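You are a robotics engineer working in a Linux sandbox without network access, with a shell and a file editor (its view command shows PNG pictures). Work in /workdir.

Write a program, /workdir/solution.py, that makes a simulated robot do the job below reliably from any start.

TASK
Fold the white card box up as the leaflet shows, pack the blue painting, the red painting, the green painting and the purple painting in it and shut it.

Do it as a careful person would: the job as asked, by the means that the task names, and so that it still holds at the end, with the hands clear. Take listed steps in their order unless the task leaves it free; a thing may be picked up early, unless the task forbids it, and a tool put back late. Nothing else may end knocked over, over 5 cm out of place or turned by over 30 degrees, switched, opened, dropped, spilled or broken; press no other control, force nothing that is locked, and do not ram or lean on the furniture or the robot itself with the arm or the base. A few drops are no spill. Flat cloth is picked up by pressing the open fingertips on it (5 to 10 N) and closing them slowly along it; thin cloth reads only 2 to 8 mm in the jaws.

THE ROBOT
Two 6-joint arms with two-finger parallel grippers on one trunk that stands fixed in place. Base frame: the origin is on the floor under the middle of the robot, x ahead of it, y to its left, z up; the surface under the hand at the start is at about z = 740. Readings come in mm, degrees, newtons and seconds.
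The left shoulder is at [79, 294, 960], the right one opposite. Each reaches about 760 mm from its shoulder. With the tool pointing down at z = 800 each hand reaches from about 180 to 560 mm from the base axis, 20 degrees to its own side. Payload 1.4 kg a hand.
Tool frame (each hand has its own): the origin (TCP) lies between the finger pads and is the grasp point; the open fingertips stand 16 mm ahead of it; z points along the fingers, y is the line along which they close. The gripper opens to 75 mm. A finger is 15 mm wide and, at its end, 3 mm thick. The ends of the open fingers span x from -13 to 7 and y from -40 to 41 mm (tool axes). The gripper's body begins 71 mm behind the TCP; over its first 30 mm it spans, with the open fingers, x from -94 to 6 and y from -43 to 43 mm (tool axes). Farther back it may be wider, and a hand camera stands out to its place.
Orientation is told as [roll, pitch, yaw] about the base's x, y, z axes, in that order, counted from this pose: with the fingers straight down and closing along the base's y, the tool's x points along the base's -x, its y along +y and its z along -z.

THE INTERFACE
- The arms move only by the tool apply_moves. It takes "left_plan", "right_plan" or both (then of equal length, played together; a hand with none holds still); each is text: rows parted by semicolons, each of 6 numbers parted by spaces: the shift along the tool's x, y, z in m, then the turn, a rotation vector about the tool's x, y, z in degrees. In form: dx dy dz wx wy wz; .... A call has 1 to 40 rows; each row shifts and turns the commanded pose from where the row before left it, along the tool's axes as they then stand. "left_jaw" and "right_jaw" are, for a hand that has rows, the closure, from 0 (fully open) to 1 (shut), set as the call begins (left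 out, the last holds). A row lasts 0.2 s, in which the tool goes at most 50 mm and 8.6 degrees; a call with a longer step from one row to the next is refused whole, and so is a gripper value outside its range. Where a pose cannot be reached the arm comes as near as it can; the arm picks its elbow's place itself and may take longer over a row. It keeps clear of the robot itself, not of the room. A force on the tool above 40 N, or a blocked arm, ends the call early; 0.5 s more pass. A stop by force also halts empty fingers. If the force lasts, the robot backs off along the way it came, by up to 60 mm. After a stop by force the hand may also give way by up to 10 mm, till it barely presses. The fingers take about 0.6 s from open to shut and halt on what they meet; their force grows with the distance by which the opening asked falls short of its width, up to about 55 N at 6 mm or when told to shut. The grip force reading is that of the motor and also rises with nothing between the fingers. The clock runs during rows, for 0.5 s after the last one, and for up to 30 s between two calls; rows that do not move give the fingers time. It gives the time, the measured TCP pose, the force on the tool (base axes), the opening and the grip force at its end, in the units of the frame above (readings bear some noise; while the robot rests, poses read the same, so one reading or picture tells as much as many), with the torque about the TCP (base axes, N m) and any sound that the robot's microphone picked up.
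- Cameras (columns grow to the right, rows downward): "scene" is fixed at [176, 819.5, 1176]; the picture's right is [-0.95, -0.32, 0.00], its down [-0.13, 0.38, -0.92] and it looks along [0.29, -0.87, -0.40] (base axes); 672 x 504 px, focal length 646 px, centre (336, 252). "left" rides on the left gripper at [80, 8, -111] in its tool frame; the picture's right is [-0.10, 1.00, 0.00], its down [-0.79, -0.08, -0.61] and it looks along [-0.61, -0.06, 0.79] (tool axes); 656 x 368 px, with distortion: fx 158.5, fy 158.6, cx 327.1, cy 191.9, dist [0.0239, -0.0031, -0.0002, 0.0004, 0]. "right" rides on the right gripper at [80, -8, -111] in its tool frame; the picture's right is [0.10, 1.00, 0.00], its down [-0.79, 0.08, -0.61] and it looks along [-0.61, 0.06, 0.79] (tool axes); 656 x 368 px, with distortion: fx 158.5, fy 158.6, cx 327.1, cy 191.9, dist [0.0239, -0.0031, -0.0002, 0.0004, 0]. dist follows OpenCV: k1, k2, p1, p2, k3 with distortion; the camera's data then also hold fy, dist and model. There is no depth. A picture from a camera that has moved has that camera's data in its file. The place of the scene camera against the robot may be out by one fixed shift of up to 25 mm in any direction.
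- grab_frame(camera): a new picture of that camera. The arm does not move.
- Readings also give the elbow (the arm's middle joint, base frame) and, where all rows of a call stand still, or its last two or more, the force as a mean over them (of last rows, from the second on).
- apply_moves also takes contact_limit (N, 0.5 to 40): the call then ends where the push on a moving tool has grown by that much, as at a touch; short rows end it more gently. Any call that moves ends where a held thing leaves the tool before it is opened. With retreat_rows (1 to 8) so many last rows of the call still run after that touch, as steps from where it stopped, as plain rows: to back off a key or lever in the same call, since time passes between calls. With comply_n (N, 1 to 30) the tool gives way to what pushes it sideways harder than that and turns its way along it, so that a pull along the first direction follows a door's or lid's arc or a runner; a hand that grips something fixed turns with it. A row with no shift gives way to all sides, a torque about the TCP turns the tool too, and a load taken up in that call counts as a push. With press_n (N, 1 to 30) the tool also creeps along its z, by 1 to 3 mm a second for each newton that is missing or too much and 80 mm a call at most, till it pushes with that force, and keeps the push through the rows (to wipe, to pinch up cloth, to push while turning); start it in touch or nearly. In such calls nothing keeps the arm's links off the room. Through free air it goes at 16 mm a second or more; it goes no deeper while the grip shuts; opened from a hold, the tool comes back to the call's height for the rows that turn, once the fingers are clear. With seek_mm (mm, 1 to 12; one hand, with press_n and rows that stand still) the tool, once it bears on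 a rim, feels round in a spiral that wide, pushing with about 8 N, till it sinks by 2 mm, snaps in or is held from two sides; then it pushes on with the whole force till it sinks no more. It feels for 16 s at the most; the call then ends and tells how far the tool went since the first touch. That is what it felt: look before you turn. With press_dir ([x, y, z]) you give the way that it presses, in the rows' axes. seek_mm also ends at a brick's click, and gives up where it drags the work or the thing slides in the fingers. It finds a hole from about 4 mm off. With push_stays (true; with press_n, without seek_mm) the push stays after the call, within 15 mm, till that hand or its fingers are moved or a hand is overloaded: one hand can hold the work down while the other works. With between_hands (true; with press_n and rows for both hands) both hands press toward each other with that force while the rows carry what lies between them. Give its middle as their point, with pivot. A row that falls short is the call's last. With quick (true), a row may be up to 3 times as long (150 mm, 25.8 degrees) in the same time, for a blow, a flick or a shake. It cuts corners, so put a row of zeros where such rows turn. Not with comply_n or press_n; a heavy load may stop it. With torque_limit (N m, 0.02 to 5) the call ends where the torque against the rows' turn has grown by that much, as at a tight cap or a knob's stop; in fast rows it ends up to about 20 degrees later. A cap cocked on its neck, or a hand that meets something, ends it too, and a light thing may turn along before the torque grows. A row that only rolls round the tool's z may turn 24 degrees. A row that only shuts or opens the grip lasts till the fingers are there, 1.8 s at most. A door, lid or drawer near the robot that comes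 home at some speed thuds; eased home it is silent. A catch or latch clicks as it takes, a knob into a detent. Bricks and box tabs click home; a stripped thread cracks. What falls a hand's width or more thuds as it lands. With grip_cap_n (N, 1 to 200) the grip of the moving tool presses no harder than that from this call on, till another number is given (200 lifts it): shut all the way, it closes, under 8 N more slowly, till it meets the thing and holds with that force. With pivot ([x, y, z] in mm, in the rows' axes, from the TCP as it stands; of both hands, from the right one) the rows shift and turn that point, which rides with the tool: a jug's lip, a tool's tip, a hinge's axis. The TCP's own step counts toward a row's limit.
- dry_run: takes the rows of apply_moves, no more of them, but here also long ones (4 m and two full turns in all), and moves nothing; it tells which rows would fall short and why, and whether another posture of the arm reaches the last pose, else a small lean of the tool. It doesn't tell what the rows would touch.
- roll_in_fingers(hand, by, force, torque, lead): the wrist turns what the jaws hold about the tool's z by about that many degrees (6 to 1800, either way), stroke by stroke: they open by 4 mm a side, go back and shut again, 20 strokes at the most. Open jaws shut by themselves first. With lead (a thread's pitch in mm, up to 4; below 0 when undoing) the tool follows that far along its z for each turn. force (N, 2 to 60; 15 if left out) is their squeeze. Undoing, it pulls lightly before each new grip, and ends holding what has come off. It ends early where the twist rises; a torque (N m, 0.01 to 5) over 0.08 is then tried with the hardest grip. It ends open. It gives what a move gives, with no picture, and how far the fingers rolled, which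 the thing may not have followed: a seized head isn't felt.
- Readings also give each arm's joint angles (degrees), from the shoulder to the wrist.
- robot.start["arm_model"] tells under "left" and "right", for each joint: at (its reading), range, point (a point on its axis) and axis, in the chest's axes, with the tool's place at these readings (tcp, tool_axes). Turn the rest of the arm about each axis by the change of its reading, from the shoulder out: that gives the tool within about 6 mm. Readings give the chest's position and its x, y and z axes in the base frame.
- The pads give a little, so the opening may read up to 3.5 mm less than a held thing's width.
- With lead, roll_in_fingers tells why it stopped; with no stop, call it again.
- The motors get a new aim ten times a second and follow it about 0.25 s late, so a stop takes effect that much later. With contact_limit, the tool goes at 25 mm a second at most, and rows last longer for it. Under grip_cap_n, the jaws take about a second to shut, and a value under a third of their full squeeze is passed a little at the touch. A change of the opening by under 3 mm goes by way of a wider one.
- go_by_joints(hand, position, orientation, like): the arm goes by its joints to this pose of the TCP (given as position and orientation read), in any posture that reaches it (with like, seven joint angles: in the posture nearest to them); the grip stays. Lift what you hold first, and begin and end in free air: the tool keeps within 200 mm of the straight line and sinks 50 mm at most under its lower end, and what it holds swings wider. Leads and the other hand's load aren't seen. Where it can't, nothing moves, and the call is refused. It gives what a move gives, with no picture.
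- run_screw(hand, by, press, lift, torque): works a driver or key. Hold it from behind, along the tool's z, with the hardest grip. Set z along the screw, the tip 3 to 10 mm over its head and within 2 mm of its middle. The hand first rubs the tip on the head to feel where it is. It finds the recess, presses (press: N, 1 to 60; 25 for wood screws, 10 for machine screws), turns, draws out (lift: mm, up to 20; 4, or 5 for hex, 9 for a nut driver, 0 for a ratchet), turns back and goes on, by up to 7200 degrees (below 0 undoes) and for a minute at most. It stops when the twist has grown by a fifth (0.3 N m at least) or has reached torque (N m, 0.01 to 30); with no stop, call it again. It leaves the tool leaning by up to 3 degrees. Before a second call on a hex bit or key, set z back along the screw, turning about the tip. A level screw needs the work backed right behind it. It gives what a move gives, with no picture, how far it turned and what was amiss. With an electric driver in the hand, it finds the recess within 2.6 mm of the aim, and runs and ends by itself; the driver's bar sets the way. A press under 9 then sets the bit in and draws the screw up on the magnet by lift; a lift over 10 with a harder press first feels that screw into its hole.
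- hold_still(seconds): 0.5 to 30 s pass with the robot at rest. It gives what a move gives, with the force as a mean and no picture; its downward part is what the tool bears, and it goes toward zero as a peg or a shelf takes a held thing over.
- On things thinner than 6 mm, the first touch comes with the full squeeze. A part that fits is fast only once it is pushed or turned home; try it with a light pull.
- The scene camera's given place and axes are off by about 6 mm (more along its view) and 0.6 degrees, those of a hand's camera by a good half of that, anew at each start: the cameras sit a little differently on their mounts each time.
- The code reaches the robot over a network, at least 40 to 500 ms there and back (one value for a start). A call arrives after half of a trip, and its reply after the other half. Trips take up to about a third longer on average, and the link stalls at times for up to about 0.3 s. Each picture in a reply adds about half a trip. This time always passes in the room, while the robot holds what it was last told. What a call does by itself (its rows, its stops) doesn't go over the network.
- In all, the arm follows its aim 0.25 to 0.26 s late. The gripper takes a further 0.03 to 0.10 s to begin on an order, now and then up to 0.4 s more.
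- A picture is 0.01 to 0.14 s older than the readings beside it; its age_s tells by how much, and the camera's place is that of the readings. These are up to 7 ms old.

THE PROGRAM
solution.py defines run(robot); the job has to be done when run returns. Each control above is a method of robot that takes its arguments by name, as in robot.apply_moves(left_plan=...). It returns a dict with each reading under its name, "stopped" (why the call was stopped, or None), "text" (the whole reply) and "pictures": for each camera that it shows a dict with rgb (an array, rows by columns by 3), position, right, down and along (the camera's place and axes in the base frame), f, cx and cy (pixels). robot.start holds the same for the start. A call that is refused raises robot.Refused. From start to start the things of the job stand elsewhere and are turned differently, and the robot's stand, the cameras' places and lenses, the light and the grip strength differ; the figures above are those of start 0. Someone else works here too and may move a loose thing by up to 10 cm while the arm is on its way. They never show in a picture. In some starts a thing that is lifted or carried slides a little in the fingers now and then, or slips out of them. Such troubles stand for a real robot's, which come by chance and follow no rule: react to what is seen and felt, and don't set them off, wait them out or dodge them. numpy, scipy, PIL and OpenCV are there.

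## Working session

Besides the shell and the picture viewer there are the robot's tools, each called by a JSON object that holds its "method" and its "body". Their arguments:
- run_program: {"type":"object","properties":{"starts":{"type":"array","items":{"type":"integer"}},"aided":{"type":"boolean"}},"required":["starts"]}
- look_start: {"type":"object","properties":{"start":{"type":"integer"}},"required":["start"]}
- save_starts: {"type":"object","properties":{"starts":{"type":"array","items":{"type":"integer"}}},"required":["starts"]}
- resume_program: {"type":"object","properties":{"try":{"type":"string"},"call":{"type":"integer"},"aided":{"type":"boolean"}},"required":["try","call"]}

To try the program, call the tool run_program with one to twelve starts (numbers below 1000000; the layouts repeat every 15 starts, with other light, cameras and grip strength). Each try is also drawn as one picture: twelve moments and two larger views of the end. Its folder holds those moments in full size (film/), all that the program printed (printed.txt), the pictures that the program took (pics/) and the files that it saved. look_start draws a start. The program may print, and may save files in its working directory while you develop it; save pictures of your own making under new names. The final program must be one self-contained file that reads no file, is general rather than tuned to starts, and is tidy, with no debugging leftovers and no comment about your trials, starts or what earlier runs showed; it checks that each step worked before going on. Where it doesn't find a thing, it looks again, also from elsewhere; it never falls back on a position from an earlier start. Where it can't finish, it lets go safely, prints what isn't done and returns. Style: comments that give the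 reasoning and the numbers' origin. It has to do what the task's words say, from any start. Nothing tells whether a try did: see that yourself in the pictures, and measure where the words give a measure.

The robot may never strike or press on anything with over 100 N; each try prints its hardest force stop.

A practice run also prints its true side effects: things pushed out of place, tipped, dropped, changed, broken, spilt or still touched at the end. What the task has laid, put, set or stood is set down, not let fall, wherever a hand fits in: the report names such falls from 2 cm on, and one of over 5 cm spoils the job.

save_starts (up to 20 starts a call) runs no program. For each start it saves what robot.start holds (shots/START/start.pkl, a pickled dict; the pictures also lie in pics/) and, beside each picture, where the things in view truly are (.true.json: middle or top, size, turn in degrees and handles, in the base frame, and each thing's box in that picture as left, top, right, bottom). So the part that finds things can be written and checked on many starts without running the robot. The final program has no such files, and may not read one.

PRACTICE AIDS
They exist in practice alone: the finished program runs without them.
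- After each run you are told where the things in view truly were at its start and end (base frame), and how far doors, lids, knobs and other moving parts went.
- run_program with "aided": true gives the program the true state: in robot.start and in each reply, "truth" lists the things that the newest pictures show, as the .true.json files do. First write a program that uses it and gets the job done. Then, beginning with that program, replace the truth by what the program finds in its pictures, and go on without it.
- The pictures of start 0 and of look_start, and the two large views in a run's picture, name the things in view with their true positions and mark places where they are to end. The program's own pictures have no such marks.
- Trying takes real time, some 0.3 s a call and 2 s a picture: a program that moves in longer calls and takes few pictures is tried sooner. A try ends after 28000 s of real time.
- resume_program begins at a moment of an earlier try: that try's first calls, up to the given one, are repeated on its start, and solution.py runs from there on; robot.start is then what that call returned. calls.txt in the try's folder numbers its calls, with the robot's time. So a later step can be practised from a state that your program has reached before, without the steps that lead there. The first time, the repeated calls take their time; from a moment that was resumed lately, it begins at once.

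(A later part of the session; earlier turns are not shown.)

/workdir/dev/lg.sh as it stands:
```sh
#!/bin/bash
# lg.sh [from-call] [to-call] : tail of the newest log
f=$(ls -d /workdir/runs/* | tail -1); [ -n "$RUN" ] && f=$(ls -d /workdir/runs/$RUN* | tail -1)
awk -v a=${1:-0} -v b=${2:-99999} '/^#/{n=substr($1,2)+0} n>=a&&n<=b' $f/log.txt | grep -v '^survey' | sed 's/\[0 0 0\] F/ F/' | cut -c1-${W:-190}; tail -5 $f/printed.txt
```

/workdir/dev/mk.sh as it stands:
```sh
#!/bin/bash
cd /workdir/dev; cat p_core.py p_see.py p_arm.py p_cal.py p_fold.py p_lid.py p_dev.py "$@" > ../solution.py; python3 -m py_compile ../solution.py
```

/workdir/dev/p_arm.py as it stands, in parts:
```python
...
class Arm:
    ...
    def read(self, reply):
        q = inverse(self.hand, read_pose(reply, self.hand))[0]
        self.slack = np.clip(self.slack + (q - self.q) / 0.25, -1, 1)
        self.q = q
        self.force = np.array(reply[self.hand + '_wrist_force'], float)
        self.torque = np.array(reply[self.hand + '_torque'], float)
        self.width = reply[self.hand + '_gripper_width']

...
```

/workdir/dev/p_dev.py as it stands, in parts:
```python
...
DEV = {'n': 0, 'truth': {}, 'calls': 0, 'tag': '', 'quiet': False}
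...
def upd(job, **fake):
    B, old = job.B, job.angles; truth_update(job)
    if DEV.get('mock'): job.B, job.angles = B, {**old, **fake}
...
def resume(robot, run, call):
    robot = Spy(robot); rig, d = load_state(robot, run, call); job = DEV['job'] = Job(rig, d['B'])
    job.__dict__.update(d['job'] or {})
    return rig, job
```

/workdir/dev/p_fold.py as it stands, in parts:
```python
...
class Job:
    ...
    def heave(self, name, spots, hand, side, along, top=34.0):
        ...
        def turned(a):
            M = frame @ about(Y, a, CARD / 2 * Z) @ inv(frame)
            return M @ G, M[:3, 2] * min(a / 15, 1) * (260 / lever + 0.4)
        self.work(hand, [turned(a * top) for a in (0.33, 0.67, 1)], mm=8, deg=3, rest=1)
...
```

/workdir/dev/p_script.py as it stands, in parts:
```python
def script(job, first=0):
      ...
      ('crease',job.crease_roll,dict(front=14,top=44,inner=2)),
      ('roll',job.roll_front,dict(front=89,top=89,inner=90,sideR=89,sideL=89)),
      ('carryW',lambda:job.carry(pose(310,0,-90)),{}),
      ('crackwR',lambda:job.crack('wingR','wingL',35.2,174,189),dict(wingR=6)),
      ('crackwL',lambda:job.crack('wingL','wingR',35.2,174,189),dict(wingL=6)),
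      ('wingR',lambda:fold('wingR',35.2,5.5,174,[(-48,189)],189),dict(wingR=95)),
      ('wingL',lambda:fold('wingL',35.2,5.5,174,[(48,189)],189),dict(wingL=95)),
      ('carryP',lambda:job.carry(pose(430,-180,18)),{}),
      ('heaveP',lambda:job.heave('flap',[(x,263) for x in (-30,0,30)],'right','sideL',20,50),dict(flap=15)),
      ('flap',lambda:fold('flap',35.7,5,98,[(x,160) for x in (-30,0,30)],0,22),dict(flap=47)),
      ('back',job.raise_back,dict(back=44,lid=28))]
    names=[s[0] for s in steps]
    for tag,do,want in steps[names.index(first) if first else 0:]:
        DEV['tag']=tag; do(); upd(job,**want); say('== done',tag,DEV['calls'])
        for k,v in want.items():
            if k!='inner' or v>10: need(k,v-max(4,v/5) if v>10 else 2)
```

{"method": "resume_program", "body": {"try": "055_start13", "call": 383, "aided": true}}

```text
start 13: the program crashed; ended at 823 s after 50 calls; force stops 0; side effects: none; picture: runs/057_start13/film.png
truly, at the start (base frame, mm): white card box middle [405.0, -11.0, 741.0], turned -105.0 degrees; blue painting middle [413.0, 195.0, 748.0], turned -118.0 degrees; white card box inside top [407.0, -11.0, 743.0], turned -105.0 degrees; red painting middle [397.0, -276.0, 748.0], turned 41.0 degrees; green painting middle [638.0, 208.0, 748.0], turned 61.0 degrees; purple painting middle [588.0, -276.0, 748.0], turned 140.0 degrees; white card box left front ear middle [345.0, 122.0, 741.0], turned to -0.0 degrees (shut 90.0, open 0.0); white card box wall top middle [294.0, 19.0, 741.0], turned to -0.0 degrees (shut 90.0, open 0.0); white card box inner wall middle [270.0, 25.0, 741.0], turned to 0.0 degrees (shut 90.0, open 0.0); white card box front wall middle [318.0, 12.0, 741.0], turned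 to -0.0 degrees (shut 90.0, open 0.0); white card box left side middle [435.0, 98.0, 741.0], turned to 0.0 degrees (shut 90.0, open 0.0); white card box right front ear middle [287.0, -96.0, 741.0], turned to -0.0 degrees (shut 90.0, open 0.0); white card box right side middle [376.0, -120.0, 741.0], turned to 0.0 degrees (shut 90.0, open 0.0); white card box left back ear middle [522.0, 75.0, 741.0], turned to 0.0 degrees (shut 90.0, open 0.0); white card box right back ear middle [463.0, -143.0, 741.0], turned to 0.0 degrees (shut 90.0, open 0.0); white card box back wall middle [493.0, -34.0, 741.0], turned to -0.0 degrees (shut 90.0, open 0.0)
truly, at the end (base frame, mm): white card box middle [425.0, -183.0, 742.0], turned 16.0 degrees; blue painting middle [336.0, 407.0, 748.0], turned 180.0 degrees; white card box inside top [424.0, -181.0, 743.0], turned 16.0 degrees; red painting middle [327.0, -411.0, 748.0], turned -1.0 degrees; green painting middle [447.0, 405.0, 748.0], turned 180.0 degrees; purple painting middle [434.0, -410.0, 748.0], turned 180.0 degrees; white card box left side middle [336.0, -209.0, 763.0], turned to 88.4 degrees (shut 90.0, open 0.0); white card box lid flap middle [352.0, 64.0, 744.0], turned to 6.7 degrees (shut 90.0, open 0.0); white card box left back ear middle [341.0, -138.0, 764.0], turned to 88.0 degrees (shut 90.0, open 0.0); white card box left front ear middle [381.0, -264.0, 764.0], turned to 89.9 degrees (shut 90.0, open 0.0); white card box wall top middle [443.0, -246.0, 785.0], turned to 78.8 degrees (shut 90.0, open 0.0); white card box inner wall middle [442.0, -242.0, 765.0], turned to 100.1 degrees (shut 90.0, open 0.0); white card box front wall middle [444.0, -249.0, 763.0], turned to 89.4 degrees (shut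 90.0, open 0.0); white card box lid middle [375.0, -13.0, 742.0], turned to 0.0 degrees (shut 90.0, open 0.0); white card box right lid wing middle [455.0, 13.0, 757.0], turned to 97.5 degrees (shut 90.0, open 0.0); white card box left lid wing middle [292.0, -35.0, 757.0], turned to 97.6 degrees (shut 90.0, open 0.0)
truly, parts that move: white card box left front ear turns from 90 (shut) to 0 (open) degrees: -0 at the start, -0 to 89.9 on the way, 89.9 at the end; white card box wall top turns from 90 (shut) to 0 (open) degrees: -0 at the start, -0 to 80.4 on the way, 78.8 at the end; white card box inner wall turns from 90 (shut) to 0 (open) degrees: 0 at the start, 0 to 100.1 on the way, 100.1 at the end; white card box front wall turns from 90 (shut) to 0 (open) degrees: -0 at the start, -0 to 89.4 on the way, 89.4 at the end; white card box left side turns from 90 (shut) to 0 (open) degrees: 0 at the start, 0 to 88.6 on the way, 88.4 at the end; white card box right front ear turns from 90 (shut) to 0 (open) degrees: -0 at the start, -0 to 89.5 on the way, 89.5 at the end; white card box right side turns from 90 (shut) to 0 (open) degrees: 0 at the start, 0 to 88.6 on the way, 88.5 at the end; white card box left back ear turns from 90 (shut) to 0 (open) degrees: 0 at the start, 0 to 88.5 on the way, 88 at the end
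Traceback (most recent call last):
  File "solution.py", line 1307, in run
    rig,job=resume(robot,55,383); upd(job); script(job,'wingL')
                                            ~~~~~~^^^^^^^^^^^^^
  File "solution.py", line 1304, in script
    if k!='inner' or v>10: need(k,v-max(4,v/5) if v>10 else 2)
                           ~~~~^^^^^^^^^^^^^^^^^^^^^^^^^^^^^^^
  File "solution.py", line 1273, in need
    def need(k,v): assert DEV.get('mock') or job.angles[k]>v,(k,job.angles[k])
                          ^^^^^^^^^^^^^^^^^^^^^^^^^^^^^^^^^^
AssertionError: ('flap', 6.7)
```

```bash
cd /workdir; dev/lg.sh | grep -v CLOSE | cut -c1-150
```

```text
#384 look scene earL?=89.7 top=80.4 inner=98.5 front?=89.4 sideL=88.6 earR?=89.5 sideR=88.6 heelL=88.5 heelR=88.1 wingL=6.1 wingR=97.6 box(316 2 742 y
hold [48. 189. 3.] 15.95
force 20.0
#393 wingL l[-106 194 10] e[-1 -1 4] F[-5 -3 0] w30 wingL=9.8
#394 wingL l[-104 194 16] e[-3 -1 3] F[-8 2 -1] w31 wingL=20.3
#395 wingL l[-100 194 22] e[-5 -2 2] F[-11 -5 0] w31 wingL=33.0
#396 wingL l[-92 194 29] e[-2 -1 7] F[-8 -2 2] w31 wingL=52.9
#397 wingL l[-76 195 26] e[6 0 -1] F[-6 -2 2] w30 wingL=80.6
#398 wingL l[-73 195 22] e[-6 0 -6] F[-6 -3 3] w30 wingL=83.5
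#399 wingL l[-68 195 26] e[-2 1 -1] F[-5 2 -2] w30 wingL=100.6
#400 wingL l[-58 195 22] e[0 0 -5] F[-5 -2 1] w30 wingL=126.5
#401 wingL l[-52 195 18] e[-3 0 0] F[-5 -1 2] w30 wingL=142.0
#402 wingL l[-47 196 12] e[0 1 0] F[-3 0 3] w30 wingL=162.4
#403 wingL l[-46 196 8] e[-2 2 -1] F[-3 -2 5] w30 wingL=172.0
#405 wingL l[-89 195 62] e[0 0 -5] F[2 4 0] w30 wingL=97.6
== done wingL 408
#413 carryP r[94 -2 18] e[1 -2 -1] F[0 0 1] w2 box(317 0 745 y-92 t2)
#414 carryP r[153 205 18] e[2 1 -1] F[1 -2 0] w2 box(430 -179 745 y17 t2)
#415 carryP r[155 205 19] e[2 0 0] F[0 -1 0] w30 box(430 -179 742 y17 t0)
== done carryP 417
hold [0. 263. 3.] 53.83
force 20.0
#426 heaveP r[-94 112 182] e[-1 -4 4] F[0 -3 0] w3 top=78.8 inner=100.0 back=1.3 lid=5.4 flap=20.1 box(404 -104 930 y16 t51)
#427 heaveP r[-95 39 74] e[-1 0 -2] F[0 0 -1] w3 back=-0.8 lid=1.7 flap=13.9 box(424 -173 803 y16 t15)
#428 heaveP l[0 262 24] e[1 -1 0] F[0 -1 -1] w0 back=0.5 flap=7.2
#430 heaveP r[-98 25 22] e[-4 -1 0] F[-1 0 1] w3 lid=0.3 box(425 -183 743 y16 t1)
== done heaveP 433
                           ~~~~^^^^^^^^^^^^^^^^^^^^^^^^^^^^^^^
  File "solution.py", line 1273, in need
    def need(k,v): assert DEV.get('mock') or job.angles[k]>v,(k,job.angles[k])
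                          ^^^^^^^^^^^^^^^^^^^^^^^^^^^^^^^^^^
AssertionError: ('flap', 6.7)
```

```bash
cd /workdir/dev; sed -i "s/(x,263) for x in (-30,0,30)\],'right','sideL',20,50),dict(flap=15)/(x,254) for x in (-30,0,30)],'right','sideL',20,42),dict(flap=10)/" p_script.py
python3 - <<'E'
s=open('p_fold.py').read()
s=s.replace("return M @ G, M[:3, 2] * min(a / 15, 1) * (260 / lever + 0.4)","return M @ G, (M[:3, 2] * (260 / lever + 0.4) + M[:3, :3] @ frame[:3, 0]) * min(a / 15, 1)")
open('p_fold.py','w').write(s)
E
cat > e32.py <<'E'
def run(robot):
    DEV['brief']=True
    rig,job=resume(robot,57,433); upd(job); script(job,'flap')
E
./mk.sh p_script.py e32.py
```

```text
(no output)
```

{"method": "resume_program", "body": {"try": "057_start13", "call": 433, "aided": true}}

```text
start 13: the program crashed; ended at 891 s after 39 calls; force stops 0; side effects: art box is still touched; art box back is still touched; art box lid is still touched; picture: runs/058_start13/film.png
truly, at the start (base frame, mm): white card box middle [405.0, -11.0, 741.0], turned -105.0 degrees; blue painting middle [413.0, 195.0, 748.0], turned -118.0 degrees; white card box inside top [407.0, -11.0, 743.0], turned -105.0 degrees; red painting middle [397.0, -276.0, 748.0], turned 41.0 degrees; green painting middle [638.0, 208.0, 748.0], turned 61.0 degrees; purple painting middle [588.0, -276.0, 748.0], turned 140.0 degrees; white card box left front ear middle [345.0, 122.0, 741.0], turned to -0.0 degrees (shut 90.0, open 0.0); white card box wall top middle [294.0, 19.0, 741.0], turned to -0.0 degrees (shut 90.0, open 0.0); white card box inner wall middle [270.0, 25.0, 741.0], turned to 0.0 degrees (shut 90.0, open 0.0); white card box front wall middle [318.0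, 12.0, 741.0], turned to -0.0 degrees (shut 90.0, open 0.0); white card box left side middle [435.0, 98.0, 741.0], turned to 0.0 degrees (shut 90.0, open 0.0); white card box right front ear middle [287.0, -96.0, 741.0], turned to -0.0 degrees (shut 90.0, open 0.0); white card box right side middle [376.0, -120.0, 741.0], turned to 0.0 degrees (shut 90.0, open 0.0); white card box left back ear middle [522.0, 75.0, 741.0], turned to 0.0 degrees (shut 90.0, open 0.0); white card box right back ear middle [463.0, -143.0, 741.0], turned to 0.0 degrees (shut 90.0, open 0.0); white card box back wall middle [493.0, -34.0, 741.0], turned to -0.0 degrees (shut 90.0, open 0.0)
truly, at the end (base frame, mm): white card box middle [425.0, -187.0, 742.0], turned 16.0 degrees; blue painting middle [336.0, 407.0, 748.0], turned 180.0 degrees; white card box inside top [425.0, -186.0, 743.0], turned 16.0 degrees; red painting middle [327.0, -411.0, 748.0], turned -1.0 degrees; purple painting middle [434.0, -410.0, 748.0], turned 180.0 degrees; white card box back wall middle [402.0, -105.0, 756.0], turned to 39.4 degrees (shut 90.0, open 0.0); white card box lid middle [391.0, -65.0, 829.0], turned to 27.8 degrees (shut 90.0, open 0.0); white card box inner wall middle [442.0, -247.0, 765.0], turned to 100.1 degrees (shut 90.0, open 0.0); white card box front wall middle [444.0, -254.0, 763.0], turned to 89.4 degrees (shut 90.0, open 0.0); white card box wall top middle [443.0, -251.0, 785.0], turned to 78.7 degrees (shut 90.0, open 0.0); white card box right back ear middle [473.0, -105.0, 764.0], turned to 87.8 degrees (shut 90.0, open 0.0); white card box left back ear middle [342.0, -142.0, 764.0], turned to 88.0 degrees (shut 90.0, open 0.0); white card box left side middle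 [337.0, -212.0, 764.0], turned to 88.4 degrees (shut 90.0, open 0.0); white card box left front ear middle [381.0, -268.0, 764.0], turned to 89.7 degrees (shut 90.0, open 0.0); white card box right side middle [514.0, -162.0, 764.0], turned to 88.5 degrees (shut 90.0, open 0.0); white card box right lid wing middle [476.0, -56.0, 838.0], turned to 97.5 degrees (shut 90.0, open 0.0)
truly, parts that move: white card box left front ear turns from 90 (shut) to 0 (open) degrees: -0 at the start, -0 to 89.7 on the way, 89.7 at the end; white card box wall top turns from 90 (shut) to 0 (open) degrees: -0 at the start, -0 to 80.4 on the way, 78.7 at the end; white card box inner wall turns from 90 (shut) to 0 (open) degrees: 0 at the start, 0 to 100.1 on the way, 100.1 at the end; white card box front wall turns from 90 (shut) to 0 (open) degrees: -0 at the start, -0 to 89.4 on the way, 89.4 at the end; white card box left side turns from 90 (shut) to 0 (open) degrees: 0 at the start, 0 to 88.6 on the way, 88.4 at the end; white card box right front ear turns from 90 (shut) to 0 (open) degrees: -0 at the start, -0 to 89.5 on the way, 89.5 at the end; white card box right side turns from 90 (shut) to 0 (open) degrees: 0 at the start, 0 to 88.6 on the way, 88.5 at the end; white card box left back ear turns from 90 (shut) to 0 (open) degrees: 0 at the start, 0 to 88.5 on the way, 88 at the end
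Traceback (most recent call last):
  File "solution.py", line 1307, in run
    rig,job=resume(robot,57,433); upd(job); script(job,'flap')
                                            ~~~~~~^^^^^^^^^^^^
  File "solution.py", line 1302, in script
    DEV['tag']=tag; do(); upd(job,**want); say('== done',tag,DEV['calls'])
                    ~~^^
  File "solution.py", line 1160, in raise_back
    self.push_back(s, end)
    ~~~~~~~~~~~~~~^^^^^^^^
  File "solution.py", line 1164, in push_back
    self.sweep(s, lambda a: (behind(a), 50), lambda a: np.interp(a, [14, 50], [4, 5.5]) * unit(max(140, a + 90)), 5, end)
    ~~~~~~~~~~^^^^^^^^^^^^^^^^^^^^^^^^^^^^^^^^^^^^^^^^^^^^^^^^^^^^^^^^^^^^^^^^^^^^^^^^^^^^^^^^^^^^^^^^^^^^^^^^^^^^^^^^^^^
  File "solution.py", line 920, in sweep
    self.work(s.arm.hand, s.at(p, lean, need((a + aim) / 2) + extra), mm=5, deg=4, rest=1)
    ~~~~~~~~~^^^^^^^^^^^^^^^^^^^^^^^^^^^^^^^^^^^^^^^^^^^^^^^^^^^^^^^^^^^^^^^^^^^^^^^^^^^^^
  File "solution.py", line 903, in work
    return self.rig.move({hand: path, holder: [(T, push - np.r_[0.5 * w[1][:2], 0, 0, 0, 0]) for w in path]}, None if jaws is None else {hand: jaws}, **options)
           ~~~~~~~~~~~~~^^^^^^^^^^^^^^^^^^^^^^^^^^^^^^^^^^^^^^^^^^^^^^^^^^^^^^^^^^^^^^^^^^^^^^^^^^^^^^^^^^^^^^^^^^^^^^^^^^^^^^^^^^^^^^^^^^^^^^^^^^^^^^^^^^^^^^^^
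  File "solution.py", line 613, in move
    self.play({h: plan + plan[-1:] * rest for h, plan in plans.items()}, jaws, **options)
    ~~~~~~~~~^^^^^^^^^^^^^^^^^^^^^^^^^^^^^^^^^^^^^^^^^^^^^^^^^^^^^^^^^^^^^^^^^^^^^^^^^^^^
  File "solution.py", line 1245, in play
    return _play(self, plans, jaws, **o)
  File "solution.py", line 592, in play
    raise Stopped(reply['stopped'] or 'a place is out of reach')
<run_path>.Stopped: stopped in row 3 (left hand): the arm was blocked (hand on something outside); the commanded pose is now the measured one
```

```bash
cd /workdir; dev/lg.sh | cut -c1-150
```

```text
#434 look scene earL?=89.9 top=78.8 inner?=100.1 front=89.4 sideL=88.4 earR?=89.5 sideR?=88.5 heelL=88.0 heelR=87.8 wingL=97.6 wingR=97.5 flap=6.7 box
hold [-30. 160. 3.] 27.3
force 20.0
#443 flap l[1 260 6] e[2 2 -1] F[0 6 1] w30 flap=5.5
#444 flap l[1 260 10] e[1 6 -2] F[1 9 -2] w31 flap=13.8
#445 flap l[1 260 13] e[1 7 -3] F[1 11 -3] w31 flap=19.0
#446 flap l[1 258 16] e[1 9 -2] F[1 10 -1] w31 flap=24.5
#447 flap l[1 257 17] e[1 10 -3] F[0 11 -1] w31 flap=27.2
#448 flap l[1 256 21] e[1 10 -1] F[0 10 0] w31 flap=34.1
#449 flap l[1 255 21] e[1 12 -2] F[1 12 1] w31 flap=35.4
#451 flap l[2 234 28] e[1 -8 4] F[-1 7 1] w30 flap=78.3
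#452 flap l[14 182 56] e[14 -45 24] F[0 0 1] w30 flap=55.3
#453 flap l[-2 246 67] e[0 -2 -1] F[1 -1 -1] w30 flap=51.1
== done flap 456
hold [0. 0. 3.] 13.66
force 20.0
#464 back l[1 248 6] e[0 -1 -1] F[0 2 0] w0 flap=53.4
#465 back l[-1 125 27] e[-1 3 -4] F[0 4 0] w0 back=10.0 lid=53.2
#466 back l[0 128 0] e[0 3 -2] F[-1 4 4] w0 back=7.7 lid=48.9
#467 back l[5 109 0] e[4 -2 -1] F[-1 3 2] w0 back=9.6 lid=55.9
#468 back l[5 109 3] e[5 0 -4] F[1 6 -3] w0 back=13.8 lid=51.5
#469 back l[5 104 15] e[5 -3 3] F[0 7 -2] w0 back=31.4 lid=33.0
#470 back l[5 96 26] e[5 -4 1] F[1 4 -4] w0 back=48.9 lid=27.1
#471 back l[4 93 28] e[4 5 -8] F[2 6 -4] w0 back=55.3 lid=17.5
#472 back l[3 102 17] e[3 18 -21] F[0 1 0] w0 back=39.4 lid=27.8 box(425 -187 742 y16 t0)
 TEXT #472 ['stopped in row 3 (left hand): the arm was blocked (hand on something outside); the commanded pose is now the measured one']
  File "solution.py", line 1245, in play
    return _play(self, plans, jaws, **o)
  File "solution.py", line 592, in play
    raise Stopped(reply['stopped'] or 'a place is out of reach')
<run_path>.Stopped: stopped in row 3 (left hand): the arm was blocked (hand on something outside); the commanded pose is now the measured one
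```

```bash
cd /workdir; ls dev; wc -l dev/p_*.py
```

```text
e1.py
e10.py
e11.py
e12.py
e13.py
e14.py
e15.py
e16.py
e17.py
e18.py
e19.py
e2.py
e20.py
e21.py
e22.py
e23.py
e24.py
e25.py
e26.py
e27.py
e28.py
e29.py
e3.py
e30.py
e31.py
e32.py
e4.py
e5.py
e6.py
e7.py
e8.py
e9.py
fit2.py
fit_outline.py
fitcol.py
kin.py
lg.sh
lib.py
mk.sh
mock.py
opt.py
ortho.py
p_arm.py
p_cal.py
p_core.py
p_dev.py
p_devmove.py
p_fold.py
p_lid.py
p_script.py
p_see.py
sheet.py
spheres.npy
  285 dev/p_arm.py
   93 dev/p_cal.py
  122 dev/p_core.py
  102 dev/p_dev.py
   49 dev/p_devmove.py
  375 dev/p_fold.py
   19 dev/p_lid.py
   36 dev/p_script.py
  272 dev/p_see.py
 1353 total
```

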